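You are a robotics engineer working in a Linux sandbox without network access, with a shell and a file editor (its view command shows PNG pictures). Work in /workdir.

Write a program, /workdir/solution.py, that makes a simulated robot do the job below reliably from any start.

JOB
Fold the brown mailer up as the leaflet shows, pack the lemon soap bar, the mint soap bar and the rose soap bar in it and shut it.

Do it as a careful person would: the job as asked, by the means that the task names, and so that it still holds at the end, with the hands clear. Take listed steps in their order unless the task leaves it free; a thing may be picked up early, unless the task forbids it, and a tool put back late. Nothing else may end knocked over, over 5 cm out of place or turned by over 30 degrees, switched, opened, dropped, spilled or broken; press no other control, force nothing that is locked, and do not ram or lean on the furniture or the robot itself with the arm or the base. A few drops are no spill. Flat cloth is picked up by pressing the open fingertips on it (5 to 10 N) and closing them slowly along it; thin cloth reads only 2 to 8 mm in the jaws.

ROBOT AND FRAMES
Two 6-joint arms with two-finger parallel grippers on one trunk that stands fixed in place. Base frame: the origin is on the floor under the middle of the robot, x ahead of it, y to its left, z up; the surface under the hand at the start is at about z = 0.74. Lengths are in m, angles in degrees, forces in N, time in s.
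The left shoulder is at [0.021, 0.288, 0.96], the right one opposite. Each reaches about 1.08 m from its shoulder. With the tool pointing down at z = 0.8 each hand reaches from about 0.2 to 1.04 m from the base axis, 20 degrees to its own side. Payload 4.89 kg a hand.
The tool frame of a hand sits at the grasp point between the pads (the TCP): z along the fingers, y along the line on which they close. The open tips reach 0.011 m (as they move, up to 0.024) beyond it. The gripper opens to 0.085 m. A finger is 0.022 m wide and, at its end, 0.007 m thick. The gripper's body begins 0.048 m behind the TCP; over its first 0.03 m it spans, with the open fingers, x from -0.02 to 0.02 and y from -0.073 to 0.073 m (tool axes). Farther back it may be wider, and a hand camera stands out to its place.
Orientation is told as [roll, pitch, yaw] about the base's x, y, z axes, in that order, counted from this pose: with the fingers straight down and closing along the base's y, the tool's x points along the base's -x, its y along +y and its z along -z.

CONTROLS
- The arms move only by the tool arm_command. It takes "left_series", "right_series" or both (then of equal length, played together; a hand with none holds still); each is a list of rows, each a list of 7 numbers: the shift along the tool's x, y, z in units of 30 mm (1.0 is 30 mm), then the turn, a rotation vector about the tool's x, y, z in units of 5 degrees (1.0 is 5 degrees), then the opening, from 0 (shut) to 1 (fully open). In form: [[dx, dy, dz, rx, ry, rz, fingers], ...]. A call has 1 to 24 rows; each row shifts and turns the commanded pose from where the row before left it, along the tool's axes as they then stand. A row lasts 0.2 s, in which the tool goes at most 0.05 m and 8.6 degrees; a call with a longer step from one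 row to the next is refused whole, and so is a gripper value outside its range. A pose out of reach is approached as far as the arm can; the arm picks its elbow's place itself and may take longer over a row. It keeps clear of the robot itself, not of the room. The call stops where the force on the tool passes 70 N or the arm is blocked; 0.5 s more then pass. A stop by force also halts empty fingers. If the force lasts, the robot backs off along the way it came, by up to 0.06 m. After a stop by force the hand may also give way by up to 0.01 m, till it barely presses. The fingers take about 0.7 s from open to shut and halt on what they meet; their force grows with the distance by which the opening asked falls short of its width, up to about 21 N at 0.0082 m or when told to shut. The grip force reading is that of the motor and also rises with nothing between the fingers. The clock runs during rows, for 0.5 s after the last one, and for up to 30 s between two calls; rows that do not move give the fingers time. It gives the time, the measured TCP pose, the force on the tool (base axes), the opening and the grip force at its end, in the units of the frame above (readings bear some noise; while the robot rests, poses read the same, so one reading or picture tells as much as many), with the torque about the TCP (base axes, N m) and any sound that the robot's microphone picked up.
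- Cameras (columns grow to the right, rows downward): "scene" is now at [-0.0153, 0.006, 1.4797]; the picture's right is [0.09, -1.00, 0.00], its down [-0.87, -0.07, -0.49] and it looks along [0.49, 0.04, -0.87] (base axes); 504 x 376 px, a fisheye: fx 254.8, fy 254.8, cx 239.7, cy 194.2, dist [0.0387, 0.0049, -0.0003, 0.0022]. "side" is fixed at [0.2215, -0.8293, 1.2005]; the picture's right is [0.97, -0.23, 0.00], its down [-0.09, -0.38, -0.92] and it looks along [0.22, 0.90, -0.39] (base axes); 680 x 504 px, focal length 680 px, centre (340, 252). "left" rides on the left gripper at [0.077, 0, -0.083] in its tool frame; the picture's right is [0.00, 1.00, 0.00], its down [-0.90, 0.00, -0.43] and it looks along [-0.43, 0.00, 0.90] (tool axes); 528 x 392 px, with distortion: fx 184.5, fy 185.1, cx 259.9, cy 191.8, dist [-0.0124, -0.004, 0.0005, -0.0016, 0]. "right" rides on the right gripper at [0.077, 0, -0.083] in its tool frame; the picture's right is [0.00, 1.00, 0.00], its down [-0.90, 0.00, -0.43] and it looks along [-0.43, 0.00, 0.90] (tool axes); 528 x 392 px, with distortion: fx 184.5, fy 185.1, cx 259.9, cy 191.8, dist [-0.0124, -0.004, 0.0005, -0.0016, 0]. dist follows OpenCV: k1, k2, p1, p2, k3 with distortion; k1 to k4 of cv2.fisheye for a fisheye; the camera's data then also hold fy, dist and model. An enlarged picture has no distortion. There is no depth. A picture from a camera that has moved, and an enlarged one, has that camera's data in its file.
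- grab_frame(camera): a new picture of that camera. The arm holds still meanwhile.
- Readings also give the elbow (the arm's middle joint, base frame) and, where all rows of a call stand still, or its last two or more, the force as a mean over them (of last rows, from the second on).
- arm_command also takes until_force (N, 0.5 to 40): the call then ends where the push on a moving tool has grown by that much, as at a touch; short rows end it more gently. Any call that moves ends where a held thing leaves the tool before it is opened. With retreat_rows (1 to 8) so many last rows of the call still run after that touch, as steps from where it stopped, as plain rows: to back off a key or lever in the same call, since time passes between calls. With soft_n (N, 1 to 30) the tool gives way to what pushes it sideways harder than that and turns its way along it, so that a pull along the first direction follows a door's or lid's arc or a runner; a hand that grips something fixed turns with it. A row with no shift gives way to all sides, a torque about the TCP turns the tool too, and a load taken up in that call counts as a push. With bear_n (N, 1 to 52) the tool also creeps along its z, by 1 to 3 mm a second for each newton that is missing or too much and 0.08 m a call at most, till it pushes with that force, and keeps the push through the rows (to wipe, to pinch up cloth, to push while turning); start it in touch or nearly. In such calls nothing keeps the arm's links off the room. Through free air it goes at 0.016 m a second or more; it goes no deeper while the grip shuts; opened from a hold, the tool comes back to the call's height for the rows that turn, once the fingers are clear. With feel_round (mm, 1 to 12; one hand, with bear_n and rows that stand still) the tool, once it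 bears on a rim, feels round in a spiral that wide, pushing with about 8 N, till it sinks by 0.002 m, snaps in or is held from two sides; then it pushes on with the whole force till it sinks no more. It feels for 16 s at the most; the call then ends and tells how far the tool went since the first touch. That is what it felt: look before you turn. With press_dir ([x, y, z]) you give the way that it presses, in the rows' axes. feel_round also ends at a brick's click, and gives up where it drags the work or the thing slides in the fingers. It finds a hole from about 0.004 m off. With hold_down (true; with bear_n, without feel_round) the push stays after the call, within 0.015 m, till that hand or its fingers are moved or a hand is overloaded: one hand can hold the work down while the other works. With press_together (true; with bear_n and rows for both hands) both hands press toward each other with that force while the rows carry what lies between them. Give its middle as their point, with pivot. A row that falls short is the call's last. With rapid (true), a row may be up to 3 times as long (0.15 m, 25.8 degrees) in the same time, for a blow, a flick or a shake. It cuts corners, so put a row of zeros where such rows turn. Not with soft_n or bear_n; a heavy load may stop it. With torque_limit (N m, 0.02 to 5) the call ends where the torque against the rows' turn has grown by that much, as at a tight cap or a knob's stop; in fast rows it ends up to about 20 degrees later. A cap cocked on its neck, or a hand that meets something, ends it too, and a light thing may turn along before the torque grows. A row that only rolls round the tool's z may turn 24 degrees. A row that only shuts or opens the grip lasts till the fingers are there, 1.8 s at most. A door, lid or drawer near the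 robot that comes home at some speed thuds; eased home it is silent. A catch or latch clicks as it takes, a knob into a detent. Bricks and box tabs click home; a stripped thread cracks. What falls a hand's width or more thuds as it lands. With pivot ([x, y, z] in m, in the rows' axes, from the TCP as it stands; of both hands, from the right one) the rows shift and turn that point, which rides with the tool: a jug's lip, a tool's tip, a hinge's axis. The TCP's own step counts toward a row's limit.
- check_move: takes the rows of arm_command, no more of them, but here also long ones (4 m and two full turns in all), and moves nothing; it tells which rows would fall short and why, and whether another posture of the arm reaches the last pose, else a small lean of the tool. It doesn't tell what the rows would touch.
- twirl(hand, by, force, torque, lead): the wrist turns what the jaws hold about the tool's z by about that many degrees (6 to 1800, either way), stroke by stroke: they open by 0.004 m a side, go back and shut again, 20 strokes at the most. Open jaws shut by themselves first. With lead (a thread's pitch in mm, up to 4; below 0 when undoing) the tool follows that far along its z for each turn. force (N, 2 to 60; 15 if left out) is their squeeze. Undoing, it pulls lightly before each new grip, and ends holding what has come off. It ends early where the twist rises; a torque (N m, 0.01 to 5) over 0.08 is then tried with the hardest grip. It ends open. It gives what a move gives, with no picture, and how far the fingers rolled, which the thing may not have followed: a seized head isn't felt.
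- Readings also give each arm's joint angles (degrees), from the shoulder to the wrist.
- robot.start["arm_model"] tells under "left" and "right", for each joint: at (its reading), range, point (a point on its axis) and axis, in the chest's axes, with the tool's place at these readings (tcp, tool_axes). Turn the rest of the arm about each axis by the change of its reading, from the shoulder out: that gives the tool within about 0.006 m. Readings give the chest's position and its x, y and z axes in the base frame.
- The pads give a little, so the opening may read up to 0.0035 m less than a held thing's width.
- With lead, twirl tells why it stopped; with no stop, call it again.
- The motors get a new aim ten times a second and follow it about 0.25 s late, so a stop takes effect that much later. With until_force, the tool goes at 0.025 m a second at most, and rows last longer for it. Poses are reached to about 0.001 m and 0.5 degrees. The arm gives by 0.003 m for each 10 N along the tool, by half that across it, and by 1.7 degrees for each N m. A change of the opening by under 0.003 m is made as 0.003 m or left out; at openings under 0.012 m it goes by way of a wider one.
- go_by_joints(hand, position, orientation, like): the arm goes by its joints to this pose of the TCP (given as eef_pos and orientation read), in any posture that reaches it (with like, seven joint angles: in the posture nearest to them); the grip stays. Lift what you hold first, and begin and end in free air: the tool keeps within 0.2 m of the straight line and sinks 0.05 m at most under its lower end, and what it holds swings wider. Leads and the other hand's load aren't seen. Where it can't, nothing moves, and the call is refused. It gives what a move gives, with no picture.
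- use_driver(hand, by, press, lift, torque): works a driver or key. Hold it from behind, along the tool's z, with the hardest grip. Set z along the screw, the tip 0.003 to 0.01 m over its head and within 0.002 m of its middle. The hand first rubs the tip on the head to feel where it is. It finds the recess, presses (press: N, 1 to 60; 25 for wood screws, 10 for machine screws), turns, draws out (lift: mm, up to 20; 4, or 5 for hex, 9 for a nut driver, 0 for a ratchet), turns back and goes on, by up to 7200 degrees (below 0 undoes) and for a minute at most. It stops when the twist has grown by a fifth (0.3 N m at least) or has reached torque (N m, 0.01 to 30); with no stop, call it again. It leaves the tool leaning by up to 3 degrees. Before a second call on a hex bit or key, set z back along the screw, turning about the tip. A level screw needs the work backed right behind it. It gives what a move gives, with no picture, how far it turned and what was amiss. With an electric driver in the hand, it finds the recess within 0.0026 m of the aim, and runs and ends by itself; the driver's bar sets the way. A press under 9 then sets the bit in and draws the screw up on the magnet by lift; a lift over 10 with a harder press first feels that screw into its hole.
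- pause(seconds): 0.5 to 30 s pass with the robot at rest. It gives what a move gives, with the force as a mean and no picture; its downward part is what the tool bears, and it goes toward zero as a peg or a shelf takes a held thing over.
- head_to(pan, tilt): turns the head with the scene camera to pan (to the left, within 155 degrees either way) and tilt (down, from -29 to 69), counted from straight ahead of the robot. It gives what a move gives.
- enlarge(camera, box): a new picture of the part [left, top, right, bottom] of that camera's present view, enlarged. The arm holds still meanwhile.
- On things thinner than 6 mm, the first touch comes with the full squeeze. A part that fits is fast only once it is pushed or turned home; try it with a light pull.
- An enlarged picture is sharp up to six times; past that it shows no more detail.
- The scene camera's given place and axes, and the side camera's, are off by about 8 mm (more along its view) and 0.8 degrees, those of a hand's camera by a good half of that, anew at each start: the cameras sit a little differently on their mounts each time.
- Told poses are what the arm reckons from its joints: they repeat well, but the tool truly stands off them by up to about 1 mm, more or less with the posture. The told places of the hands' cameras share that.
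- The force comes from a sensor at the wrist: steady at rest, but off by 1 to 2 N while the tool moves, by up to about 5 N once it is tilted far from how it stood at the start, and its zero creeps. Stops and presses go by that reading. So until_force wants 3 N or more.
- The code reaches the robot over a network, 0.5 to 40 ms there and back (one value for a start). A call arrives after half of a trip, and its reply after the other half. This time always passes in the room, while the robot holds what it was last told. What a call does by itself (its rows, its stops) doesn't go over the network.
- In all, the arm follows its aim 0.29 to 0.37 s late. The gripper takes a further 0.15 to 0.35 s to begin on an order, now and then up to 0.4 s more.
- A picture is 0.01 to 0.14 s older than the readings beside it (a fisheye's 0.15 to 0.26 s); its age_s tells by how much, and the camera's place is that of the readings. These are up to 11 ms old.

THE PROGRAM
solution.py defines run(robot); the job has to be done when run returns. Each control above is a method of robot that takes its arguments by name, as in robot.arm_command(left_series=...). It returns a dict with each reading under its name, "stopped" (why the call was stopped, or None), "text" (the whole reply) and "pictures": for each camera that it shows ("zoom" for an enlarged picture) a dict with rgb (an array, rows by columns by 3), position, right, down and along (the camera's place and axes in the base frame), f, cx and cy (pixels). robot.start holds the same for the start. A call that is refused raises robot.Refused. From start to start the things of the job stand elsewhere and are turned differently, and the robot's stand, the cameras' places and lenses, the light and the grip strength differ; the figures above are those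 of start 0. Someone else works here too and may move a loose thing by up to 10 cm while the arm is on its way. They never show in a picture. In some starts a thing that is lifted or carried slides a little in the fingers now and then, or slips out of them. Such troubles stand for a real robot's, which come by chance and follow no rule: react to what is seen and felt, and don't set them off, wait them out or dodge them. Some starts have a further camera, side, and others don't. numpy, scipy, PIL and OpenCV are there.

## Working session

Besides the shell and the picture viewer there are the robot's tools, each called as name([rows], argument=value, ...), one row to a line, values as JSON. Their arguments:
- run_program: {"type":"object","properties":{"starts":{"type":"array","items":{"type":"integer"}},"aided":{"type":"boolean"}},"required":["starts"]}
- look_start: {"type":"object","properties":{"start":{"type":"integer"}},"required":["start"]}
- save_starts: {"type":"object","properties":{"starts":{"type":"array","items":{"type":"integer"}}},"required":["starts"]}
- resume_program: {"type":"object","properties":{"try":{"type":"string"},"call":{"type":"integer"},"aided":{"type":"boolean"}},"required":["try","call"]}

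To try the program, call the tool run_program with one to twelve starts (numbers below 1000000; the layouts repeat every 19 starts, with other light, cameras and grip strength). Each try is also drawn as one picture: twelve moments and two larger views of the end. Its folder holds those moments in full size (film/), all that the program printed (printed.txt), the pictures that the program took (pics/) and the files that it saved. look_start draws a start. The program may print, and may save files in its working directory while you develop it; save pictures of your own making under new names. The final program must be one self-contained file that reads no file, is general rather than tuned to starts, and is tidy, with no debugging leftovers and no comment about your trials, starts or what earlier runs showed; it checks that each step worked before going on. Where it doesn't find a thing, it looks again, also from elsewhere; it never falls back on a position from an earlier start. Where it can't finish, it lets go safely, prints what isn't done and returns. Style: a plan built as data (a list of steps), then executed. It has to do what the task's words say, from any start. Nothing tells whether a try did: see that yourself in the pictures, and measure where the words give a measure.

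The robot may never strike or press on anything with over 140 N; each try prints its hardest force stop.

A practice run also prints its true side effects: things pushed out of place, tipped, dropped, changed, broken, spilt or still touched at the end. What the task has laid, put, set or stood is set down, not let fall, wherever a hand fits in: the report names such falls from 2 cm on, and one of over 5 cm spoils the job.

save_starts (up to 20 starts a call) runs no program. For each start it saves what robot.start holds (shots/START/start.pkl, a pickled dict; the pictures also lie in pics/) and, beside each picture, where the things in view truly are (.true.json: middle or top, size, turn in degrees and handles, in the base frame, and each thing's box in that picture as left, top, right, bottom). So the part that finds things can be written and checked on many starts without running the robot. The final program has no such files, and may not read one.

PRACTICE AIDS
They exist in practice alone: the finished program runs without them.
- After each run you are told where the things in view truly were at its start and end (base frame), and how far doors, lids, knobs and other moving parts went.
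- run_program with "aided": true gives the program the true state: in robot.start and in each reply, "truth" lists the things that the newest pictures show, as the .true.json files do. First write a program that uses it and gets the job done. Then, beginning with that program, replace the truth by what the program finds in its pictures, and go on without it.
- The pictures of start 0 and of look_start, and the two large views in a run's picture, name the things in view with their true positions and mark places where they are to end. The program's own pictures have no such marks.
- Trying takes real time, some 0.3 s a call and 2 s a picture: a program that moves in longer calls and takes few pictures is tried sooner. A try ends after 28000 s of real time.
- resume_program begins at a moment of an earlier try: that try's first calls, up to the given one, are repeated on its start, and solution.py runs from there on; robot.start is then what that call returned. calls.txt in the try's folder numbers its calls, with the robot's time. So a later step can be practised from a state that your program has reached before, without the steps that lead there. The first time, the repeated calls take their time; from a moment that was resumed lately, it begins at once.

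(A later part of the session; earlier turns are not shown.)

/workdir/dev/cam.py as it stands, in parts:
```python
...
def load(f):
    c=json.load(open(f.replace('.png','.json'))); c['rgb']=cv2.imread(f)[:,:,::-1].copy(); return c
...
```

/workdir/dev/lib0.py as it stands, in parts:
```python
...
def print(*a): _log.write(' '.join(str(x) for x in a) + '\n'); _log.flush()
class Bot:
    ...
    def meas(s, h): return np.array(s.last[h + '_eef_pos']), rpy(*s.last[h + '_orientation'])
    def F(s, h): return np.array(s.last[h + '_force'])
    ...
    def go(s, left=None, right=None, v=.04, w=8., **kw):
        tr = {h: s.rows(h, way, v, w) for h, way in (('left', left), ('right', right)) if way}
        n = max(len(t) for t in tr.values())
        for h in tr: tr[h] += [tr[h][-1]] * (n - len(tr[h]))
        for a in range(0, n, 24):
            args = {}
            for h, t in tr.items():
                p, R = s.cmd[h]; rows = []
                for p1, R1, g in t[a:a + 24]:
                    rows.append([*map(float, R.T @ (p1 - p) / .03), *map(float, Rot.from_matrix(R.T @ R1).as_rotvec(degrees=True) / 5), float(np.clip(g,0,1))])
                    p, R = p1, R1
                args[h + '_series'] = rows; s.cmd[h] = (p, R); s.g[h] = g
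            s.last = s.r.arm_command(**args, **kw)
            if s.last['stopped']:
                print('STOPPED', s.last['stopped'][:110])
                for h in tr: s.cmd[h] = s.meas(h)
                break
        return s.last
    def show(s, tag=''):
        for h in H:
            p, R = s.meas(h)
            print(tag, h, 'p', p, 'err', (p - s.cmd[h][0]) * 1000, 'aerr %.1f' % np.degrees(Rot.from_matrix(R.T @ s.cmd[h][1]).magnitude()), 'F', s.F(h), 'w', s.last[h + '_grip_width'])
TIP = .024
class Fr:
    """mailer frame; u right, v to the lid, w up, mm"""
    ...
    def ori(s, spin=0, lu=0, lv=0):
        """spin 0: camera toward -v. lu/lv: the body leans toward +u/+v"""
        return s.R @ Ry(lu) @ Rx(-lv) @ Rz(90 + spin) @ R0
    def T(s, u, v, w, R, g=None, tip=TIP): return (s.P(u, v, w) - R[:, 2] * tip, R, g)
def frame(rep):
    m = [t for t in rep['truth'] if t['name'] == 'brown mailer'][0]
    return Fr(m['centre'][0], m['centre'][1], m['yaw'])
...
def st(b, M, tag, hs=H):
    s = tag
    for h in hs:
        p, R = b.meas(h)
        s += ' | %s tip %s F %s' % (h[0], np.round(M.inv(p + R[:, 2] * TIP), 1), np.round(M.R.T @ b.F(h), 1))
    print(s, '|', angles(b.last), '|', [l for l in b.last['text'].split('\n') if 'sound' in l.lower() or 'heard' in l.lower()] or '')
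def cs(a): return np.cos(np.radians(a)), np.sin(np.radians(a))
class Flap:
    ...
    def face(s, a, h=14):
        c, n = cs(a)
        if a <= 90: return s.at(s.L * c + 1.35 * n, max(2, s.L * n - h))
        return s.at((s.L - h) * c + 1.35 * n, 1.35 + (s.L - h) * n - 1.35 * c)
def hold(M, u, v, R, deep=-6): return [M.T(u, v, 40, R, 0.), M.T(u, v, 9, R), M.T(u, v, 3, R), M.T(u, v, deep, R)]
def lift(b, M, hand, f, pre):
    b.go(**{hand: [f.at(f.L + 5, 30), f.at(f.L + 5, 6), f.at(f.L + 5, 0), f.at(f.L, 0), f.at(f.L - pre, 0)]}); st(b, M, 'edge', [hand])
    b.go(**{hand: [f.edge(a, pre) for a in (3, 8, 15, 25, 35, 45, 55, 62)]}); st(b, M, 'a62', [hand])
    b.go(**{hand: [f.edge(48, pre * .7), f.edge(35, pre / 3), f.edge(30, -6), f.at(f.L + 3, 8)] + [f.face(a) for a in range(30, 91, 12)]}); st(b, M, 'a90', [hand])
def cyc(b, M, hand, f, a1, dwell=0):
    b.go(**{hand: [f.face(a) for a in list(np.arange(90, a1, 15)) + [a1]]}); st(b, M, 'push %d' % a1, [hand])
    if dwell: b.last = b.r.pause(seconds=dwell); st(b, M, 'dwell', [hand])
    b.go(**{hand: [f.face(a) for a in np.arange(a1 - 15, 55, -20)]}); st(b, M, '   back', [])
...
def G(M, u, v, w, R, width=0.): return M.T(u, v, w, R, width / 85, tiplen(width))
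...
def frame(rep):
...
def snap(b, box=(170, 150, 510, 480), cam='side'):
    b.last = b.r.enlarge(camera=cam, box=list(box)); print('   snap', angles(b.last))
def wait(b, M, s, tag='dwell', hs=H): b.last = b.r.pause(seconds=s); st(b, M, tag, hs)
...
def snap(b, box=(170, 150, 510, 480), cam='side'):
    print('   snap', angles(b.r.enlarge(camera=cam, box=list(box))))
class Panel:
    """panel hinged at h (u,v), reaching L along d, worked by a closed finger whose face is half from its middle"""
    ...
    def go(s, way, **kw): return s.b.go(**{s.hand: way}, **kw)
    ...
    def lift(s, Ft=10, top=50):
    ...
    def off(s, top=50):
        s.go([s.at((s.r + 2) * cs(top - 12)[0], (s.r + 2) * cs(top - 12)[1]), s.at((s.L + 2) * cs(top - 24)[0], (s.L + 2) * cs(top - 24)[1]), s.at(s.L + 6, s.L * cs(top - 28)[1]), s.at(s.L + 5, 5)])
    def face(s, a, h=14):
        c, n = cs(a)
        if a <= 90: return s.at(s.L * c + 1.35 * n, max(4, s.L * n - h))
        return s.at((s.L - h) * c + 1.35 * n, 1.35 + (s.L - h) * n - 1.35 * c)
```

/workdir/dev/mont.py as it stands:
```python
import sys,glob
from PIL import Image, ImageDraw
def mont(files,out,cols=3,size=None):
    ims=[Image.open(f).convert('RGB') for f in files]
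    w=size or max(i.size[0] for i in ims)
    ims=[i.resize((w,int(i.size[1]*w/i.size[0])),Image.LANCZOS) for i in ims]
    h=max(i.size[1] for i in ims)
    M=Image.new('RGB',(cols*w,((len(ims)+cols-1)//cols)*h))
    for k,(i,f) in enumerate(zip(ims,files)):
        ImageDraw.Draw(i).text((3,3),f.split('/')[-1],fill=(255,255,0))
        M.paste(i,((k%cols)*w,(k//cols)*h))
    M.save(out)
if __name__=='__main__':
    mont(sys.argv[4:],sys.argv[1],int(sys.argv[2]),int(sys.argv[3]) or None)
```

View /workdir/pics/m.png

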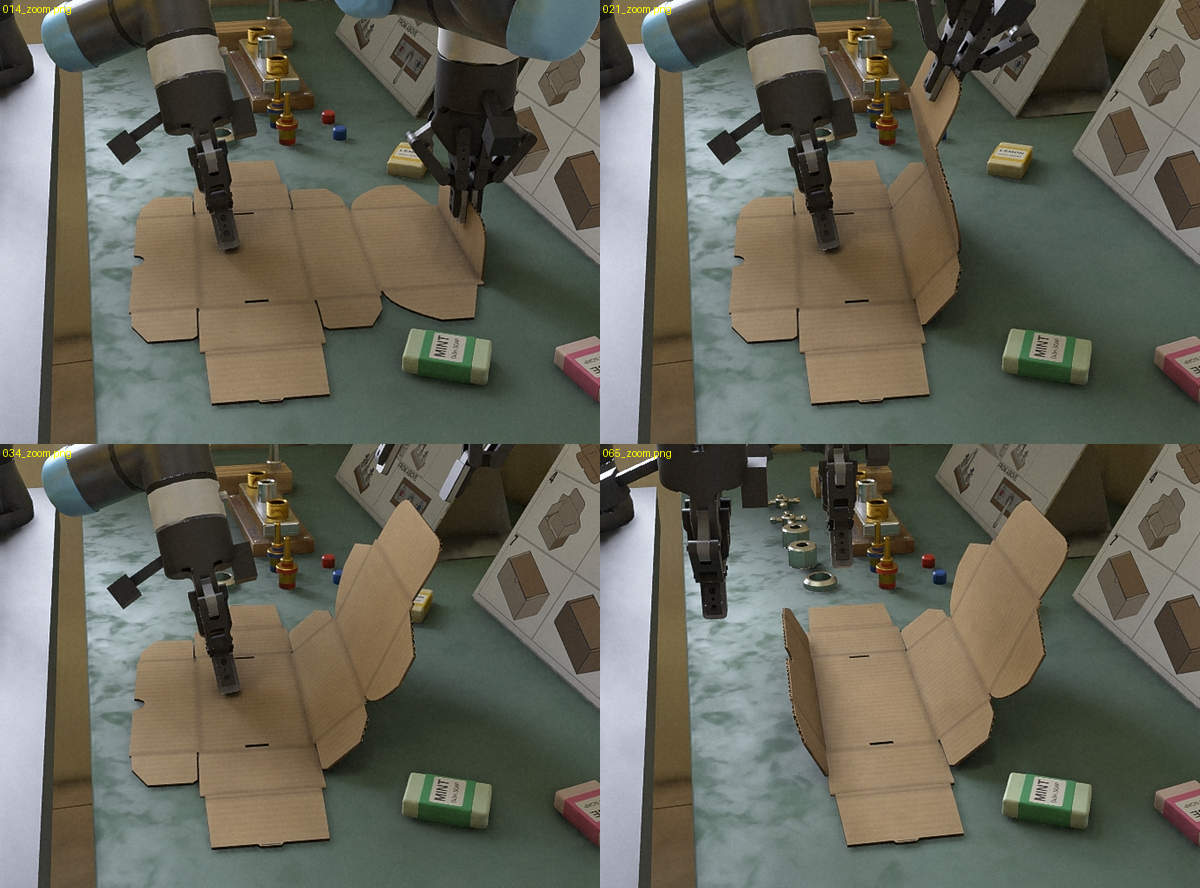

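```bash
cd /workdir; cat > dev/e6.py <<'EOF'
def HW(s): return ('right', 'left') if s > 0 else ('left', 'right')
def back_wall(b):
    M = frame(b.last)
    RL = M.ori(0, lu=-28, lv=-14); H3 = 214.2
    f = Panel(b, M, 'right', (10, H3), (0, 1), 58.5, M.ori(90, lv=-10), 7)
    b.go(left=[M.T(0, 132, 150, RL, 0.)] + hold(M, 0, 132, RL, -8), right=[M.T(150, 240, 200, f.R, 0.), f.at(65, 100), f.at(65, 30)])
    f.lift(top=58); f.off(58); st(b, M, 'off', [])
    RV = M.ori(90)
    f.go([f.at(65, 40), G(M, 10, H3 + 25, 50, RV, 85), G(M, 10, H3 + 25, 50, RV, 85), G(M, 10, H3 + 25, 50, RV, 85), G(M, 10, H3 + 22, 10, RV, 85)]); st(b, M, 'astride', ['right'])
    f.go([G(M, 10, H3 + 14, 20, RV, 70), G(M, 10, H3 + 8, 28, RV, 50), G(M, 10, H3 + 3, 33, RV, 25), G(M, 10, H3, 33, RV, 0), G(M, 10, H3, 33, RV, 0), G(M, 10, H3, 33, RV, 0)]); st(b, M, 'pinch'); print(b.last['right_grip_width'], b.last['right_grasp_force'])
    RL = M.ori(0, lu=-30, lv=-10)
    b.go(left=[M.T(0, 132, 20, RL), M.T(0, -28, 40, RL)] + hold(M, 0, -28, RL, -9)); st(b, M, 'rehold')
    def zz(h1, liddir, flap):
        lean = 90 - liddir - flap
        c, n = cs(h1); c2, n2 = cs(liddir); c3, n3 = cs(90 - lean)
        return G(M, 10, 51.7 + 62.8 * c + 99.7 * c2 + 31.6 * c3, 1.35 + 62.8 * n + 99.7 * n2 + 31.6 * n3, M.ori(90, lv=lean), 0)
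    b.go(right=[zz(a, a, fl) for a, fl in ((3, 87), (10, 80), (20, 70), (30, 62), (40, 55), (50, 50), (60, 46), (70, 42), (80, 38))]); st(b, M, 'p80')
    wait(b, M, 2)
    b.go(right=[zz(a, a, fl) for a, fl in ((70, 42), (60, 45), (50, 47), (40, 49), (30, 51), (20, 54), (14, 58))]); st(b, M, 'p14')
    b.go(right=[zz(22, 9, 62), zz(30, 5, 66), zz(40, 2, 68)]); st(b, M, 'z40')
    b.go(right=[zz(52, 4, 66), zz(65, 9, 62), zz(80, 18, 58), zz(95, 29, 55), zz(110, 40, 52), zz(125, 51, 50), zz(141, 62, 48)]); st(b, M, 'z141')
    snap(b)
    wait(b, M, 6)
    b.go(right=[zz(125, 57, 49), zz(110, 52, 50), zz(97, 48, 50), zz(85, 44, 50)]); st(b, M, 'z85')
    p = zz(85, 44, 50)
    b.go(right=[(p[0], p[1], .5), (p[0], p[1], .7), (p[0], p[1], .7), (p[0] - p[1][:, 2] * .05, p[1], .7)]); st(b, M, 'free')
    b.go(left=[M.T(0, -28, 20, RL)])
def front_wall(b):
    M = frame(b.last)
    RL = M.ori(0, lu=-30, lv=0)
    f = Panel(b, M, 'right', (40, -51.7), (0, -1), 62.8, M.ori(0), 11)
    p = b.cmd['right']
    b.go(left=hold(M, 15, 24, RL, -9)[1:], right=[(p[0] + M.R @ [.12, 0, .03], p[1], 0.), M.T(140, -100, 200, f.R, 0.), f.at(70, 100), f.at(68, 30)])
    f.lift(); f.off(); st(b, M, 'off', [])
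    f.go([f.face(a) for a in range(20, 91, 14)]); st(b, M, 'a90', ['right'])
    cyc(b, M, 'right', f, 144, 6)
    b.go(right=[f.at(45, 110)], left=[M.T(15, 24, 20, RL), M.T(-20, 0, 120, RL)])
    snap(b)
def grip_base(b, M, s, deep=-7):
    W, Hh = HW(s); R = M.ori(-90 * s, lu=-25 * s)
    b.go(**{Hh: [M.T(-40 * s, 0, 130, R, 0.), M.T(-25 * s, 0, 70, R, 0.)] + hold(M, -20 * s, 0, R, deep)}); st(b, M, 'hold', [Hh])
def ear(b, M, s, t, emax=160):
    W, Hh = HW(s); R = M.ori(-90 * s, lu=30 * s)
    def at(e, r=33, gap=0, w=16):
        c, n = cs(e); off = 1.35 + gap + 9.5 * abs(n) + 10 * abs(c)
        return M.T(s * (90 + r * c + n * off), t * (52.5 - r * n + c * off), w, R, 0.)
    b.go(**{W: [M.T(s * 175, t * 20, 110, R, 0.), M.T(s * 175, t * 74, 50, R, 0.), at(0, 70, 10, 16), at(0, 38, 10)]}); st(b, M, 'behind', [W])
    b.go(**{W: [at(0, 38), at(20, 37), at(40, 35)]}); st(b, M, 'e40', [W])
    b.go(**{W: [at(e) for e in (60, 80, 100)]}); st(b, M, 'e100', [W])
    b.go(**{W: [at(e) for e in (120, 140, emax)]}); st(b, M, 'emax', [W])
    wait(b, M, 2, hs=[W])
    b.go(**{W: [at(e) for e in (140, 120, 100, 80, 60)] + [at(50, 33, 15, 30), M.T(s * 175, t * 20, 110, R, 0.)]}); st(b, M, 'done', [])
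def ears(b, s):
    M = frame(b.last); W, Hh = HW(s)
    grip_base(b, M, s)
    ear(b, M, s, -1); ear(b, M, s, 1); snap(b)
    R = b.cmd[Hh][1]
    b.go(**{Hh: [M.T(-20 * s, 0, 20, R), M.T(-30 * s, 0, 100, R), M.T(-120 * s, 0, 130, R)]})
def run(robot):
    b = Bot(robot)
    back_wall(b); print('END back', b.last['clock'])
    front_wall(b); print('END front', b.last['clock'])
    ears(b, 1); print('END ears', b.last['clock'])
    ears(b, -1); print('END ears', b.last['clock'])
EOF
cat dev/lib0.py dev/e6.py > solution.py
cat > dev/m <<'EOF'
#!/bin/bash
cd /workdir; python3 dev/mont.py pics/m.png ${1:-2} ${2:-600} $(ls $(ls -d runs/* | tail -1)/pics/*zoom.png)
EOF
chmod +x dev/m
```

```text
(no output)
```

run_program(starts=[0], aided=true)

```text
start 0: the program ran to its end; ended at 127 s after 61 calls; force stops 0; side effects: none; picture: runs/016_start0/film.png
truly, at the start (base frame, m): brown mailer middle [0.353, -0.044, 0.741], turned -96.0 degrees; lemon soap bar middle [0.58, 0.125, 0.748], turned -33.0 degrees; brown mailer inside top [0.357, -0.044, 0.743], turned -96.0 degrees; mint soap bar middle [0.478, -0.254, 0.748], turned 62.0 degrees; rose soap bar middle [0.59, -0.301, 0.748], turned -170.0 degrees; filter housing middle [0.565, -0.503, 0.789], turned -90.0 degrees; blue button middle [0.52, 0.23, 0.747], turned -90.0 degrees; red ringed valve middle [0.45, 0.23, 0.774], turned -90.0 degrees; brown mailer left lid wing middle [0.528, 0.044, 0.741], turned to 0.0 degrees (shut 90.0, open 0.0); filter housing middle [0.475, -0.503, 0.789], turned -90.0 degrees; brown mailer left back ear middle [0.446, 0.06, 0.741], turned to 0.0 degrees (shut 90.0, open 0.0); red button middle [0.52, 0.288, 0.747], turned -90.0 degrees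; blue ringed valve middle [0.45, 0.288, 0.774], turned -90.0 degrees; brown mailer left inner wall middle [0.373, 0.149, 0.741], turned to -0.0 degrees (shut 90.0, open 0.0); brown mailer left wall top middle [0.37, 0.115, 0.741], turned to -0.0 degrees (shut 90.0, open 0.0); brown mailer left outer wall middle [0.366, 0.081, 0.741], turned to -0.0 degrees (shut 90.0, open 0.0)
truly, at the end (base frame, m): brown mailer middle [0.393, -0.096, 0.741], turned -102.0 degrees; lemon soap bar middle [0.58, 0.125, 0.748], turned -33.0 degrees; brown mailer inside top [0.397, -0.097, 0.743], turned -102.0 degrees; mint soap bar middle [0.478, -0.254, 0.748], turned 62.0 degrees; rose soap bar middle [0.59, -0.301, 0.748], turned -170.0 degrees; brown mailer left inner wall middle [0.435, 0.094, 0.742], turned to -0.0 degrees (shut 90.0, open 0.0); red ringed valve middle [0.45, 0.23, 0.774], turned -90.0 degrees; brown mailer left front ear middle [0.361, 0.027, 0.771], turned to 0.5 degrees (shut 90.0, open 0.0); brown mailer left wall top middle [0.428, 0.06, 0.742], turned to -0.0 degrees (shut 90.0, open 0.0); spout ring middle [0.367, 0.255, 0.746], turned -90.0 degrees; brown mailer left outer wall middle [0.42, 0.026, 0.742], turned to 0.1 degrees (shut 90.0, open 0.0); brown mailer right lid wing middle [0.494, -0.226, 0.817], turned to 0.3 degrees (shut 90.0, open 0.0); blue ringed valve middle [0.45, 0.288, 0.774], turned -90.0 degrees; blue button middle [0.52, 0.23, 0.747], turned -90.0 degrees; brown mailer tuck flap middle [0.533, -0.127, 0.891], turned to 28.2 degrees (shut 90.0, open 0.0); brown mailer left back ear middle [0.494, -0.003, 0.756], turned to 0.4 degrees (shut 90.0, open 0.0)
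truly, parts that move: brown mailer left lid wing turns from 90 (shut) to 0 (open) degrees: 0 at the start, 0 to 0.6 on the way, 0.5 at the end; brown mailer left back ear turns from 90 (shut) to 0 (open) degrees: 0 at the start, 0 to 0.4 on the way, 0.4 at the end; brown mailer left inner wall turns from 90 (shut) to 0 (open) degrees: -0 at the start, -0 to -0 on the way, -0 at the end; brown mailer left wall top turns from 90 (shut) to 0 (open) degrees: -0 at the start, -0 to -0 on the way, -0 at the end; brown mailer left outer wall turns from 90 (shut) to 0 (open) degrees: -0 at the start, -0 to 0.1 on the way, 0.1 at the end; brown mailer lid turns from 90 (shut) to 0 (open) degrees: 0.1 at the start, -1.3 to 76.4 on the way, 39.4 at the end; brown mailer back wall turns from 90 (shut) to 0 (open) degrees: -0 at the start, -0 to 73 on the way, 27.9 at the end; brown mailer tuck flap turns from 90 (shut) to 0 (open) degrees: -0 at the start, -0 to 89.4 on the way, 28.2 at the end
```

```bash
cd /workdir; dev/l; dev/m
```

```text
runs/016_start0
edge pre 6.0 | r tip [  9.9 277.2   2.3] F [ 1.2  9.4 -0.8] | M[0.353, -0.044, 0.742]/-96.0/t0 TF=0.9 LLW=0.4 | 
lifted | r tip [ 10.4 249.7  47.7] F [ 0.9 -0.4 -0.6] | M[0.353, -0.044, 0.742]/-96.0/t0 TF=22 LLW=0.4 LBE=0.4 RLW=0.3 RBE=0.4 | 
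off | M[0.353, -0.044, 0.742]/-96.0/t0 TF=22 LLW=0.5 LBE=0.4 RLW=0.3 RBE=0.4 | 
astride | r tip [ 10.1 236.5  -3.5] F [-1.  -0.2  1. ] | M[0.353, -0.044, 0.742]/-96.0/t0 TF=22 LLW=0.5 LBE=0.4 RLW=0.3 RBE=0.4 | 
pinch | l tip [  0.3 132.6   5.5] F [-4.3 -3.8 30.5] | r tip [ 10.1 215.1  36.4] F [2.4 2.4 6.5] | M[0.353, -0.044, 0.742]/-96.0/t0 TF=89.4 LLW=0.6 LBE=0.4 RLW=0.4 RBE=0.4 | 
0.0032 16.0
rehold | l tip [ -0.  -27.9   4.7] F [-1.7 -2.3 31.9] | r tip [ 10.1 215.3  36.3] F [0.3 1.1 6.5] | M[0.353, -0.044, 0.741]/-96.0/t0 TF=89.2 RLW=0.4 LLW=0.6 | 
p80 | l tip [  0.1 -27.9   4.6] F [-4.2 -1.4 32.1] | r tip [ 10.2  65.5 191. ] F [-1.3  0.9  0.7] | M[0.353, -0.044, 0.741]/-96.0/t0 TF=36.3 BW=72.9 L=10 LBE=0.4 RLW=0.4 | 
dwell | l tip [  0.1 -27.8   4.6] F [-3.3 -2.3 32.1] | r tip [ 10.3  65.6 191. ] F [-0.8  0.5  1.5] | M[0.353, -0.044, 0.741]/-96.0/t0 TF=36.3 BW=73 L=9.9 LBE=0.4 RLW=0.3 | 
p14 | l tip [  0.1 -27.8   4.6] F [-3.  -3.4 32.4] | r tip [ 10.4 220.5  72.3] F [0.7 3.9 3.1] | M[0.353, -0.044, 0.741]/-96.0/t0 TF=59.8 L=-1.3 BW=14.1 RLW=0.3 LLW=0.6 LBE=0.4 | 
z40 | l tip [  0.1 -27.8   4.6] F [-3.2 -3.1 31.9] | r tip [ 10.3 215.8  77.8] F [ 1.  11.6  5.2] | M[0.353, -0.044, 0.741]/-96.0/t0 TF=62.8 L=-1.3 BW=15.8 RLW=0.3 LLW=0.6 LBE=0.4 | 
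z141 | l tip [  0.1 -27.9   4.6] F [-3.6 -1.6 31.5] | r tip [ 10.2  39.5 161.2] F [-0.1  1.3  3. ] | M[0.353, -0.044, 0.741]/-96.0/t0 TF=33.6 BW=39 L=67 RLW=0.3 LBE=0.4 | 
   snap M[0.353, -0.044, 0.741]/-96.0/t0 TF=33.5 BW=38.9 L=67.1 RLW=0.3 LBE=0.4
dwell | l tip [  0.2 -27.9   4.6] F [-3.3 -2.6 32.1] | r tip [ 10.2  39.3 160.6] F [0.5 0.4 2.1] | M[0.353, -0.044, 0.741]/-96.0/t0 TF=19.2 BW=34.5 L=76.4 RLW=0.3 LBE=0.4 | 
z85 | l tip [  0.2 -27.8   4.6] F [-2.  -3.8 32.7] | r tip [ 10.4 128.2 165.3] F [-1.2  0.5  1.8] | M[0.353, -0.044, 0.741]/-96.0/t0 TF=18.2 L=53.7 BW=23.3 RLW=0.3 LBE=0.4 | 
free | l tip [  0.2 -27.8   4.6] F [-3.3 -2.2 32. ] | r tip [  9.8 123.4 214.8] F [ 0.5  0.1 -0.7] | M[0.353, -0.044, 0.741]/-96.0/t0 TF=28.2 BW=27 LBE=0.4 L=40.7 RBE=0.3 | 
END back 39.8
edge pre 5.3 | r tip [  40.4 -123.5    0.3] F [-0.4 -9.3  1.6] | M[0.355, -0.045, 0.741]/-96.0/t0 BW=27.1 L=40.5 RBE=0.3 LBE=0.4 RLW=0.3 LLW=0.5 | 
lifted | r tip [  40.8 -103.3   46.4] F [  1.8 -11.    4.5] | M[0.356, -0.045, 0.741]/-96.0/t0 BW=27.1 FW=44.6 L=40.5 RBE=0.3 LBE=0.4 RLW=0.3 LLW=0.5 | 
off | M[0.356, -0.045, 0.741]/-96.0/t0 BW=27.1 FW=18 L=40.5 RBE=0.3 LBE=0.4 RLW=0.3 LLW=0.5 | 
a90 | r tip [ 40.  -64.7  49.5] F [-1.2 -3.5  1.3] | M[0.356, -0.045, 0.741]/-96.0/t0 BW=27.1 FW=86.7 L=40.5 RBE=0.3 LBE=0.4 RLW=0.3 | 
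push 144 | r tip [ 39.9 -25.1  34.2] F [ 0.3 -6.7  6.8] | M[0.356, -0.045, 0.741]/-96.0/t0 FW=138.3 BW=27.1 RFE=-5.9 L=40.5 RBE=0.3 LFE=-5.9 LBE=0.4 RLW=0.3 | 
dwell | r tip [ 39.9 -24.6  33.7] F [-0.2 -5.1  5.9] | M[0.356, -0.045, 0.741]/-96.0/t0 FW=139.2 BW=27.1 RFE=-8.8 L=40.5 RBE=0.3 LFE=-8.8 LBE=0.4 RLW=0.3 | 
   back | M[0.356, -0.045, 0.741]/-96.0/t0 BW=27.1 FW=81.3 RFE=-0.8 L=40.5 RBE=0.3 LBE=0.4 LFE=-0.8 RLW=0.3 LLW=0.5 | 
   snap M[0.355, -0.045, 0.741]/-95.0/t0 FW=81.2 RFE=-0.8 LFE=-0.8 L=40.5 TF=28.2 BW=27.2 LLW=0.5 LBE=0.4
END front 64.1
hold | l tip [-19.9   1.2   7. ] F [-4.9 -5.2 35.6] | M[0.356, -0.045, 0.741]/-95.0/t0 FW=81.2 BW=27.2 LFE=-0.8 LBE=0.4 RFE=-0.8 L=40.5 LLW=0.5 RBE=0.3 | 
behind | r tip [174.7 -34.7  93.6] F [ 1.5 -0.4 -0.6] | M[0.356, -0.045, 0.741]/-95.0/t0 FW=81.2 BW=27.2 LFE=-0.8 RFE=-0.8 LBE=0.4 L=40.5 | 
e40 | r tip [172.8  -2.9  93.7] F [ 1.  -0.8 -0.5] | M[0.356, -0.045, 0.741]/-96.0/t0 FW=81.2 BW=27.2 LFE=-0.8 LBE=0.4 RFE=-0.8 L=40.5 | 
e100 | r tip [143.5  21.4  94. ] F [ 1.2 -0.5 -1.1] | M[0.356, -0.045, 0.741]/-96.0/t0 FW=81.2 BW=27.2 LFE=-0.7 LBE=0.4 RFE=-0.7 RBE=0.3 RLW=0.3 | 
emax | r tip [110.9  11.   94. ] F [ 1.6 -1.  -0.2] | M[0.356, -0.045, 0.741]/-96.0/t0 FW=81.2 BW=27.2 LFE=-0.7 RFE=-0.7 LBE=0.4 RBE=0.3 RLW=0.3 | 
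dwell | r tip [111.  11.  94.] F [ 1.8 -1.2 -0.5] | M[0.356, -0.045, 0.741]/-96.0/t0 FW=81.2 BW=27.2 LFE=-0.7 RFE=-0.7 LBE=0.4 RBE=0.3 RLW=0.3 | 
done | M[0.356, -0.045, 0.741]/-96.0/t0 FW=81.2 BW=27.2 LFE=-0.7 LBE=0.4 L=40.5 RFE=-0.7 LLW=0.5 RBE=0.3 | 
behind | r tip [174.5 112.3  93.9] F [ 1.3 -0.7 -0.9] | M[0.356, -0.045, 0.741]/-96.0/t0 FW=81.2 BW=27.2 RLW=0.3 LFE=-0.7 LBE=0.4 RBE=0.3 L=40.5 RFE=-0.7 LLW=0.5 | 
e40 | r tip [173.8  80.3  93.9] F [ 0.5 -0.8 -1. ] | M[0.356, -0.045, 0.741]/-96.0/t0 FW=81.2 BW=27.2 LFE=-0.7 RLW=0.3 LBE=0.4 RBE=0.3 L=40.5 | 
e100 | r tip [143.4  56.   94.5] F [ 1.2 -0.4 -1.1] | M[0.356, -0.045, 0.741]/-96.0/t0 FW=81.2 BW=27.2 RLW=0.3 LFE=-0.7 RBE=0.3 LBE=0.4 | 
emax | r tip [110.7  67.1  94.1] F [ 1.9 -0.4 -1.1] | M[0.356, -0.045, 0.741]/-96.0/t0 FW=81.2 RLW=0.3 BW=27.2 LFE=-0.7 RBE=0.3 LBE=0.4 L=40.5 | 
dwell | r tip [110.8  67.1  94.1] F [ 1.6 -0.7 -1.5] | M[0.356, -0.045, 0.741]/-96.0/t0 FW=81.2 RLW=0.3 BW=27.2 LFE=-0.7 RBE=0.3 LBE=0.4 L=40.5 | 
done | M[0.356, -0.045, 0.741]/-96.0/t0 FW=81.2 BW=27.2 LFE=-0.7 LBE=0.4 L=40.5 RFE=-0.7 LLW=0.5 RBE=0.3 | 
   snap M[0.356, -0.045, 0.741]/-96.0/t0 FW=81.2 BW=27.2 LFE=-0.7 LBE=0.4 L=40.5 RFE=-0.7 LLW=0.5 RBE=0.3
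END ears 92.5
hold | r tip [66.3 38.7 71. ] F [ 0.8 -0.5 -0.3] | M[0.356, -0.045, 0.741]/-96.0/t0 RBE=0.3 RLW=0.3 BW=27.2 L=40.5 RFE=-0.7 LFE=-0.7 FW=81.2 TF=28.2 LLW=0.5 | 
behind | l tip [-128.1  -73.2   15.7] F [-1.5  0.4 -1.4] | M[0.356, -0.045, 0.741]/-96.0/t0 LFE=-0.7 RLW=0.3 RBE=0.3 BW=27.2 L=40.5 RFE=-0.7 | 
e40 | l tip [-126.5  -41.1   15.6] F [-1.6 -0.6 -2. ] | M[0.371, -0.053, 0.742]/-102.0/t0 LFE=2 RBE=0.3 RLW=0.3 BW=27.3 RFE=-0.7 L=40.2 FW=81.2 | 
e100 | l tip [-96.9 -17.3  16.3] F [-1.7  0.  -1.7] | M[0.387, -0.071, 0.741]/-105.0/t0 LFE=2 FW=81.4 RFE=-0.7 BW=27.7 RBE=0.3 L=39.8 RLW=0.3 | 
emax | l tip [-64.1 -27.5  16.2] F [-1.7  0.5 -1.1] | M[0.393, -0.096, 0.742]/-102.0/t0 LFE=0.3 FW=77.2 BW=27.9 RFE=-0.7 L=39.4 RBE=1.8 RLW=0.3 | 
dwell | l tip [-64.2 -27.6  16.3] F [-1.   0.  -0.4] | M[0.393, -0.096, 0.742]/-102.0/t0 LFE=0.3 FW=77.2 BW=27.9 RFE=-0.7 L=39.4 RBE=1.7 RLW=0.3 | 
done | M[0.393, -0.096, 0.741]/-103.0/t0 FW=77.2 BW=27.9 RFE=-0.7 L=39.4 RBE=1.5 RLW=0.3 LFE=0.8 TF=28.2 | 
behind | l tip [-128.    73.8   16.5] F [-1.1 -0.4 -1.5] | M[0.393, -0.096, 0.741]/-103.0/t0 FW=77.2 LFE=0.8 LBE=0.4 BW=27.9 RFE=-0.7 L=39.4 RBE=1.5 | 
e40 | l tip [-126.9   42.1   16.6] F [-0.9 -0.1 -1.8] | M[0.393, -0.096, 0.741]/-103.0/t0 LFE=0.8 FW=77.2 BW=27.9 RFE=-0.7 LBE=0.4 L=39.4 RBE=1.5 | 
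e100 | l tip [-96.9  18.2  16.4] F [-1.8  0.7 -1.8] | M[0.393, -0.096, 0.741]/-103.0/t0 LFE=0.8 FW=77.2 BW=27.9 RFE=-0.7 LBE=0.4 L=39.4 RBE=1.5 | 
emax | l tip [-64.1  28.1  16.5] F [-1.7 -0.6 -2.6] | M[0.393, -0.096, 0.741]/-102.0/t0 LFE=0.5 FW=77.2 LBE=0.4 BW=27.9 RFE=-0.7 L=39.4 RBE=1.5 | 
dwell | l tip [-64.1  28.4  16.5] F [-1.7 -0.4 -2.4] | M[0.393, -0.096, 0.741]/-102.0/t0 LFE=0.5 FW=77.2 LBE=0.4 BW=27.9 RFE=-0.7 L=39.4 RBE=1.5 | 
done | M[0.393, -0.096, 0.741]/-102.0/t0 FW=77.2 BW=27.9 RFE=-0.7 L=39.4 RBE=1.5 RLW=0.3 LFE=0.5 | 
   snap M[0.393, -0.096, 0.741]/-102.0/t0 FW=77.2 BW=27.9 RFE=-0.7 L=39.4 RBE=1.5 RLW=0.3 LFE=0.5
END ears 127.4
018_zoom.png 037_zoom.png 055_zoom.png 077_zoom.png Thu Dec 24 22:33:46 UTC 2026
```

View /workdir/pics/m.png

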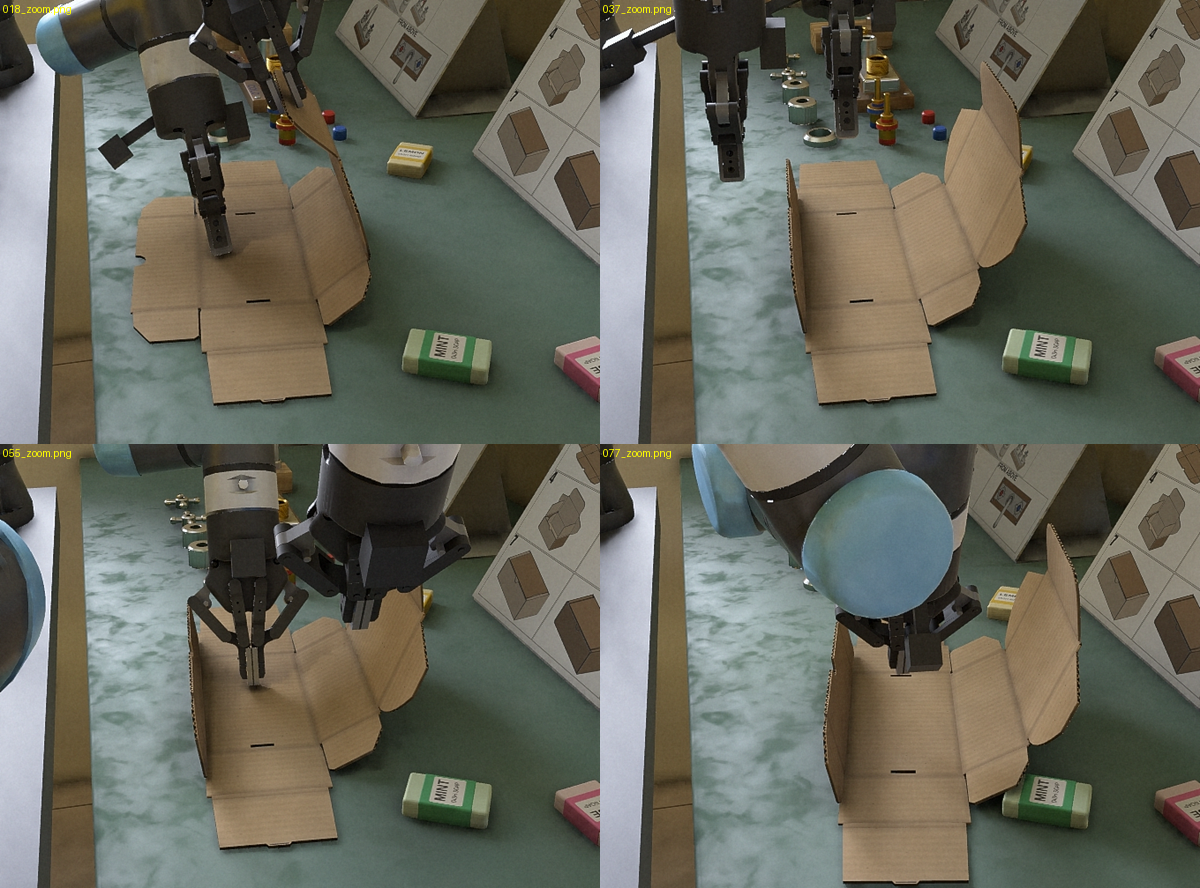

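```bash
cd /workdir; ls runs/016_start0; sed -n 26,36p runs/016_start0/calls.txt | cut -c1-420; python3 - <<'EOF'
import pickle,glob,json
for i in range(19):
    s=pickle.load(open(f'shots/{i}/start.pkl','rb'))
    t=json.load(open(glob.glob(f'shots/{i}/pics/*scene.true.json')[0]))['things']
    m=[x for x in t if x['name']=='brown mailer'][0]
    print(i,m['centre'][:2],m['yaw'],[ (x['name'][0],x['centre'][:2]) for x in t if 'soap' in x['name']])
print(s.keys()); print(s['arm_model'])
EOF
```

```text
calls.txt
film
film.png
log.txt
pics
printed.txt
solution.py
26 61.2 s pause
27 62.6 s arm_command
28 64.1 s arm_command
29 64.1 s enlarge
30 68.3 s arm_command
31 71.5 s arm_command
32 72.7 s arm_command
33 74.0 s arm_command
34 75.2 s arm_command
35 77.7 s pause
36 80.1 s arm_command
0 [0.353, -0.044] -96.0 [('l', [0.58, 0.125]), ('m', [0.478, -0.254]), ('r', [0.59, -0.301])]
1 [0.311, -0.013] -103.0 [('l', [0.591, 0.251]), ('m', [0.36, -0.231]), ('r', [0.688, -0.286]), ('s', [0.773, 0.0])]
2 [0.354, -0.003] -71.0 [('l', [0.534, 0.222]), ('m', [0.685, -0.244]), ('r', [0.548, -0.201]), ('s', [0.753, 0.05])]
3 [0.451, -0.13] -90.0 [('l', [0.67, 0.091]), ('m', [0.567, -0.361]), ('r', [0.735, -0.271])]
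4 [0.363, 0.05] -74.0 [('l', [0.64, 0.225]), ('m', [0.515, -0.118]), ('r', [0.641, -0.025])]
5 [0.362, 0.02] -64.0 [('l', [0.55, 0.266]), ('m', [0.448, -0.294]), ('r', [0.656, -0.163]), ('s', [0.756, 0.124])]
6 [0.309, -0.052] -78.0 [('l', [0.509, 0.186]), ('m', [0.564, -0.347]), ('r', [0.513, -0.198])]
7 [0.367, -0.056] -85.0 [('l', [0.651, 0.232]), ('m', [0.606, -0.25]), ('r', [0.659, -0.151]), ('s', [0.82, -0.028])]
8 [0.479, 0.046] -100.0 [('l', [0.625, 0.222]), ('m', [0.617, -0.168]), ('r', [0.715, -0.137])]
9 [0.486, 0.008] -114.0 [('l', [0.712, 0.223]), ('m', [0.532, -0.198]), ('r', [0.688, -0.221])]
10 [0.423, 0.16] -79.0 [('l', [0.667, 0.362]), ('m', [0.638, -0.159]), ('r', [0.664, 0.032])]
11 [0.441, -0.025] -116.0 [('l', [0.629, 0.205]), ('m', [0.482, -0.285]), ('r', [0.627, -0.265])]
12 [0.383, -0.044] -76.0 [('l', [0.396, 0.257]), ('m', [0.542, -0.233]), ('r', [0.647, -0.197]), ('s', [0.825, 0.075])]
13 [0.41, 0.016] 26.0 [('l', [0.557, 0.284]), ('m', [0.576, -0.167]), ('r', [0.377, -0.224]), ('s', [0.738, 0.106])]
14 [0.379, 0.02] -67.0 [('l', [0.603, 0.319]), ('m', [0.606, -0.097]), ('r', [0.681, -0.2]), ('s', [0.806, 0.063])]
15 [0.302, 0.054] -85.0 [('l', [0.514, 0.285]), ('m', [0.478, -0.156]), ('r', [0.574, -0.08]), ('s', [0.737, 0.064])]
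16 [0.382, 0.053] -71.0 [('l', [0.503, 0.303]), ('m', [0.646, -0.25]), ('r', [0.65, -0.137]), ('s', [0.825, 0.093])]
17 [0.537, 0.042] -97.0 [('l', [0.733, 0.234]), ('m', [0.663, -0.19]), ('r', [0.762, -0.129])]
18 [0.337, 0.144] -112.0 [('l', [0.556, 0.312]), ('m', [0.525, -0.083]), ('r', [0.339, -0.131])]
dict_keys(['stopped', 'text', 'clock', 'left_eef_pos', 'left_orientation', 'left_force', 'left_torque', 'left_grip_width', 'left_grasp_force', 'left_joint angles', 'left_elbow', 'right_eef_pos', 'right_orientation', 'right_force', 'right_torque', 'right_grip_width', 'right_grasp_force', 'right_joint angles', 'right_elbow', 'chest position', 'chest axes', 'head pan, tilt', 'pictures', 'arm_model'])
{'left': {'at': [-20.43, -0.08, 0.0, 113.19, 113.09, 90.02, -20.43], 'range': [[-170.0, 170.0], [-95.0, 112.0], [0.0, 0.0], [2.0, 164.0], [-66.0, 273.0], [-170.0, 170.0], [-175.0, 175.0]], 'point': [[0.06, 0.42, 0.0], [0.1082, 0.2907, 0.0], [0.1082, 0.2907, 0.0], [0.0619, 0.4132, 0.425], [0.3997, 0.5391, 0.2711], [0.4441, 0.42, 0.2711], [0.5377, 0.455, 0.1711]], 'axis': [[0.0, 0.0, -1.0], [-0.349, 0.9371, 0.0], [0.0, 0.0, 0.0], [-0.349, 0.9371, 0.0], [0.349, -0.9371, 0.0], [0.9371, 0.349, -0.0004], [0.0005, -0.0001, 1.0]], 'slides': [False, False, False, False, False, False, False], 'tcp': [0.5377, 0.455, 0.029], 'tool_axes': [[-1.0, 0.0, 0.0005], [0.0, 1.0, 0.0001], [-0.0005, 0.0001, -1.0]]}, 'right': {'at': [17.94, 9.86, 0.0, 92.29, 102.08, 90.03, 17.97], 'range': [[-170.0, 170.0], [-95.0, 112.0], [0.0, 0.0], [2.0, 164.0], [-66.0, 273.0], [-170.0, 170.0], [-175.0, 175.0]], 'point': [[0.06, -0.42, 0.0], [0.0175, -0.2887, 0.0], [0.0175, -0.2887, 0.0], [0.1271, -0.3909, 0.4187], [0.4917, -0.2729, 0.3362], [0.4525, -0.1521, 0.3362], [0.5476, -0.1214, 0.2361]], 'axis': [[0.0, 0.0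, 1.0], [-0.308, 0.9514, 0.0], [0.0, 0.0, 0.0], [-0.308, 0.9514, 0.0], [0.308, -0.9514, 0.0], [-0.9514, -0.308, 0.0011], [-0.0009, -0.0008, -1.0]], 'slides': [False, False, False, False, False, False, False], 'tcp': [0.5475, -0.1215, 0.0941], 'tool_axes': [[-1.0, 0.0005, 0.0009], [0.0005, 1.0, -0.0008], [-0.0009, -0.0008, -1.0]]}}
```

```bash
cd /workdir; python3 - <<'EOF'
s=open('dev/lib0.py').read()
s=s.replace("""                for h in tr: s.cmd[h] = s.meas(h)
                break
""","""                for h in tr: s.cmd[h] = s.meas(h)
                break
            bad = [h for h in tr if np.linalg.norm(s.meas(h)[0] - s.cmd[h][0]) > .004 + np.linalg.norm(s.F(h)) * .0005]
            if bad:
                print('SHORT', bad, [np.round((s.meas(h)[0] - s.cmd[h][0]) * 1000) for h in bad], s.last['text'][:500].replace('\\n', ' / '))
                for h in bad: s.cmd[h] = s.meas(h)
                raise RuntimeError('short')
""")
open('dev/lib0.py','w').write(s)
EOF
cat > dev/e7.py <<'EOF'
def HW(s): return ('right', 'left') if s > 0 else ('left', 'right')
def front_wall(b):
    M = frame(b.last)
    RL = M.ori(0, lu=-25, lv=15)
    f = Panel(b, M, 'right', (28, -51.7), (0, -1), 62.8, M.ori(0), 11)
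    b.go(left=[M.T(-10, 40, 150, RL, 0.)] + hold(M, 18, 28, RL, -9), right=[M.T(140, -100, 200, f.R, 0.), f.at(70, 100), f.at(68, 30)])
    f.lift(top=45); f.off(45); st(b, M, 'off', [])
    f.go([f.face(a) for a in range(20, 91, 14)])
    cyc(b, M, 'right', f, 146, 5)
    b.go(right=[f.at(45, 110), M.T(120, -60, 130, f.R)], left=[M.T(18, 28, 20, RL), M.T(0, 50, 60, RL)])
def back_wall(b):
    M = frame(b.last)
    RL = M.ori(0, lu=-28, lv=-14); H3 = 214.2; U = -20
    f = Panel(b, M, 'right', (U, H3), (0, 1), 58.5, M.ori(90, lv=-10), 7)
    b.go(left=[M.T(U - 10, 132, 60, RL, 0.)] + hold(M, U - 10, 132, RL, -8), right=[M.T(150, 240, 130, f.R, 0.), f.at(65, 80), f.at(65, 30)])
    f.lift(top=45); f.off(45); st(b, M, 'off', [])
    RV = M.ori(90)
    f.go([f.at(65, 30), G(M, U, H3 + 25, 40, RV, 85), G(M, U, H3 + 25, 40, RV, 85), G(M, U, H3 + 25, 40, RV, 85), G(M, U, H3 + 22, 6, RV, 85)]); st(b, M, 'astride', ['right'])
    f.go([G(M, U, H3 + 18, 14, RV, 85), G(M, U, H3 + 10, 28, RV, 85), G(M, U, H3, 36, RV, 85), G(M, U, H3 - 12, 40, RV, 70), G(M, U, H3 - 12, 40, RV, 40), G(M, U, H3 - 6, 34, RV, 20), G(M, U, H3, 33, RV, 0), G(M, U, H3, 33, RV, 0), G(M, U, H3, 33, RV, 0)]); st(b, M, 'pinch'); print(b.last['right_grip_width'], b.last['right_grasp_force'])
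    RL = M.ori(-90, lu=-22)
    b.go(left=[M.T(U - 10, 132, 20, b.cmd['left'][1]), M.T(-150, 80, 110, RL), M.T(-152, 10, 100, RL)] + hold(M, -152, 10, RL, -9)); st(b, M, 'rehold')
    def zz(a, lean=0, ext=0):
        c, n = cs(a); c3, n3 = cs(90 - lean)
        return G(M, U, 51.7 + (162.5 + ext) * c + 31.6 * c3, 1.35 + (162.5 + ext) * n + 31.6 * n3, M.ori(90, lv=lean), 0)
    b.go(right=[zz(a) for a in (3, 10, 20, 30, 40)]); st(b, M, 'p40')
    b.go(right=[zz(a) for a in (50, 60, 70, 80, 90)]); st(b, M, 'p90')
    b.go(right=[zz(a) for a in (100, 110, 120, 130)]); st(b, M, 'p130')
    b.go(right=[zz(a, -6) for a in (138, 146)]); st(b, M, 'p146')
    snap(b)
    wait(b, M, 5)
    b.go(right=[zz(a) for a in (135, 125, 115, 105, 95, 85)]); st(b, M, 'p85')
    p = zz(85)
    b.go(right=[(p[0], p[1], .5), (p[0], p[1], .7), (p[0], p[1], .7), (p[0] - p[1][:, 2] * .05, p[1], .7)]); st(b, M, 'free')
    b.go(left=[M.T(-152, 10, 20, RL), M.T(-152, -10, 100, RL)], right=[M.T(120, -20, 260, M.ori(0), 0.), M.T(190, -40, 150, M.ori(0), 0.)])
    snap(b)
def run(robot):
    b = Bot(robot)
    front_wall(b); print('END front', b.last['clock'])
    back_wall(b); print('END back', b.last['clock'])
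EOF
cat dev/lib0.py dev/e7.py > solution.py
```

```text
(no output)
```

run_program(starts=[0], aided=true)

```text
start 0: the program crashed; ended at 24 s after 10 calls; force stops 1, the hardest at 70 N; side effects: none; picture: runs/017_start0/film.png
truly, at the start (base frame, m): brown mailer middle [0.353, -0.044, 0.741], turned -96.0 degrees; lemon soap bar middle [0.58, 0.125, 0.748], turned -33.0 degrees; brown mailer inside top [0.357, -0.044, 0.743], turned -96.0 degrees; mint soap bar middle [0.478, -0.254, 0.748], turned 62.0 degrees; rose soap bar middle [0.59, -0.301, 0.748], turned -170.0 degrees; filter housing middle [0.565, -0.503, 0.789], turned -90.0 degrees; blue button middle [0.52, 0.23, 0.747], turned -90.0 degrees; red ringed valve middle [0.45, 0.23, 0.774], turned -90.0 degrees; brown mailer left lid wing middle [0.528, 0.044, 0.741], turned to 0.0 degrees (shut 90.0, open 0.0); filter housing middle [0.475, -0.503, 0.789], turned -90.0 degrees; brown mailer left back ear middle [0.446, 0.06, 0.741], turned to 0.0 degrees (shut 90.0, open 0.0); red button middle [0.52, 0.288, 0.747], turned -90.0 degrees; blue ringed valve middle [0.45, 0.288, 0.774], turned -90.0 degrees; brown mailer left inner wall middle [0.373, 0.149, 0.741], turned to -0.0 degrees (shut 90.0, open 0.0); brown mailer left wall top middle [0.37, 0.115, 0.741], turned to -0.0 degrees (shut 90.0, open 0.0); brown mailer left outer wall middle [0.366, 0.081, 0.741], turned to -0.0 degrees (shut 90.0, open 0.0)
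truly, at the end (base frame, m): brown mailer middle [0.361, -0.048, 0.741], turned -95.0 degrees; lemon soap bar middle [0.58, 0.125, 0.748], turned -33.0 degrees; brown mailer inside top [0.365, -0.049, 0.743], turned -95.0 degrees; mint soap bar middle [0.478, -0.254, 0.748], turned 62.0 degrees; rose soap bar middle [0.59, -0.301, 0.748], turned -170.0 degrees; brown mailer back wall middle [0.444, -0.056, 0.742], turned to 0.0 degrees (shut 90.0, open 0.0); brown mailer left back ear middle [0.452, 0.056, 0.742], turned to 0.5 degrees (shut 90.0, open 0.0); brown mailer right front ear middle [0.271, -0.153, 0.751], turned to 0.0 degrees (shut 90.0, open 0.0); brown mailer lid middle [0.525, -0.063, 0.742], turned to -0.0 degrees (shut 90.0, open 0.0); brown mailer left outer wall middle [0.372, 0.076, 0.742], turned to 0.1 degrees (shut 90.0, open 0.0); brown mailer front wall middle [0.28, -0.041, 0.751], turned to 18.1 degrees (shut 90.0, open 0.0); brown mailer right back ear middle [0.432, -0.168, 0.742], turned to 0.5 degrees (shut 90.0, open 0.0); brown mailer right outer wall middle [0.35, -0.173, 0.742], turned to 0.0 degrees (shut 90.0, open 0.0); brown mailer right wall top middle [0.347, -0.208, 0.742], turned to -0.0 degrees (shut 90.0, open 0.0); brown mailer left lid wing middle [0.534, 0.042, 0.742], turned to 0.0 degrees (shut 90.0, open 0.0); brown mailer left wall top middle [0.375, 0.111, 0.742], turned to -0.1 degrees (shut 90.0, open 0.0)
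truly, parts that move: brown mailer left lid wing turns from 90 (shut) to 0 (open) degrees: 0 at the start, 0 to 0 on the way, 0 at the end; brown mailer left back ear turns from 90 (shut) to 0 (open) degrees: 0 at the start, 0 to 0.5 on the way, 0.5 at the end; brown mailer left inner wall turns from 90 (shut) to 0 (open) degrees: -0 at the start, -0 to -0 on the way, -0 at the end; brown mailer left wall top turns from 90 (shut) to 0 (open) degrees: -0 at the start, -0.1 to -0 on the way, -0.1 at the end; brown mailer left outer wall turns from 90 (shut) to 0 (open) degrees: -0 at the start, -0 to 0.3 on the way, 0.1 at the end; brown mailer back wall turns from 90 (shut) to 0 (open) degrees: 0.1 at the start, 0 to 0.1 on the way, 0 at the end; brown mailer front wall turns from 90 (shut) to 0 (open) degrees: 0 at the start, 0 to 18.2 on the way, 18.1 at the end; brown mailer right front ear turns from 90 (shut) to 0 (open) degrees: 0 at the start, 0 to 0 on the way, 0 at the end
Traceback (most recent call last):
  File "solution.py", line 192, in run
    front_wall(b); print('END front', b.last['clock'])
    ~~~~~~~~~~^^^
  File "solution.py", line 164, in front_wall
    b.go(right=[f.at(45, 110), M.T(120, -60, 130, f.R)], left=[M.T(18, 28, 20, RL), M.T(0, 50, 60, RL)])
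    ~~~~^^^^^^^^^^^^^^^^^^^^^^^^^^^^^^^^^^^^^^^^^^^^^^^^^^^^^^^^^^^^^^^^^^^^^^^^^^^^^^^^^^^^^^^^^^^^^^^^
  File "solution.py", line 55, in go
    raise RuntimeError('short')
RuntimeError: short
```

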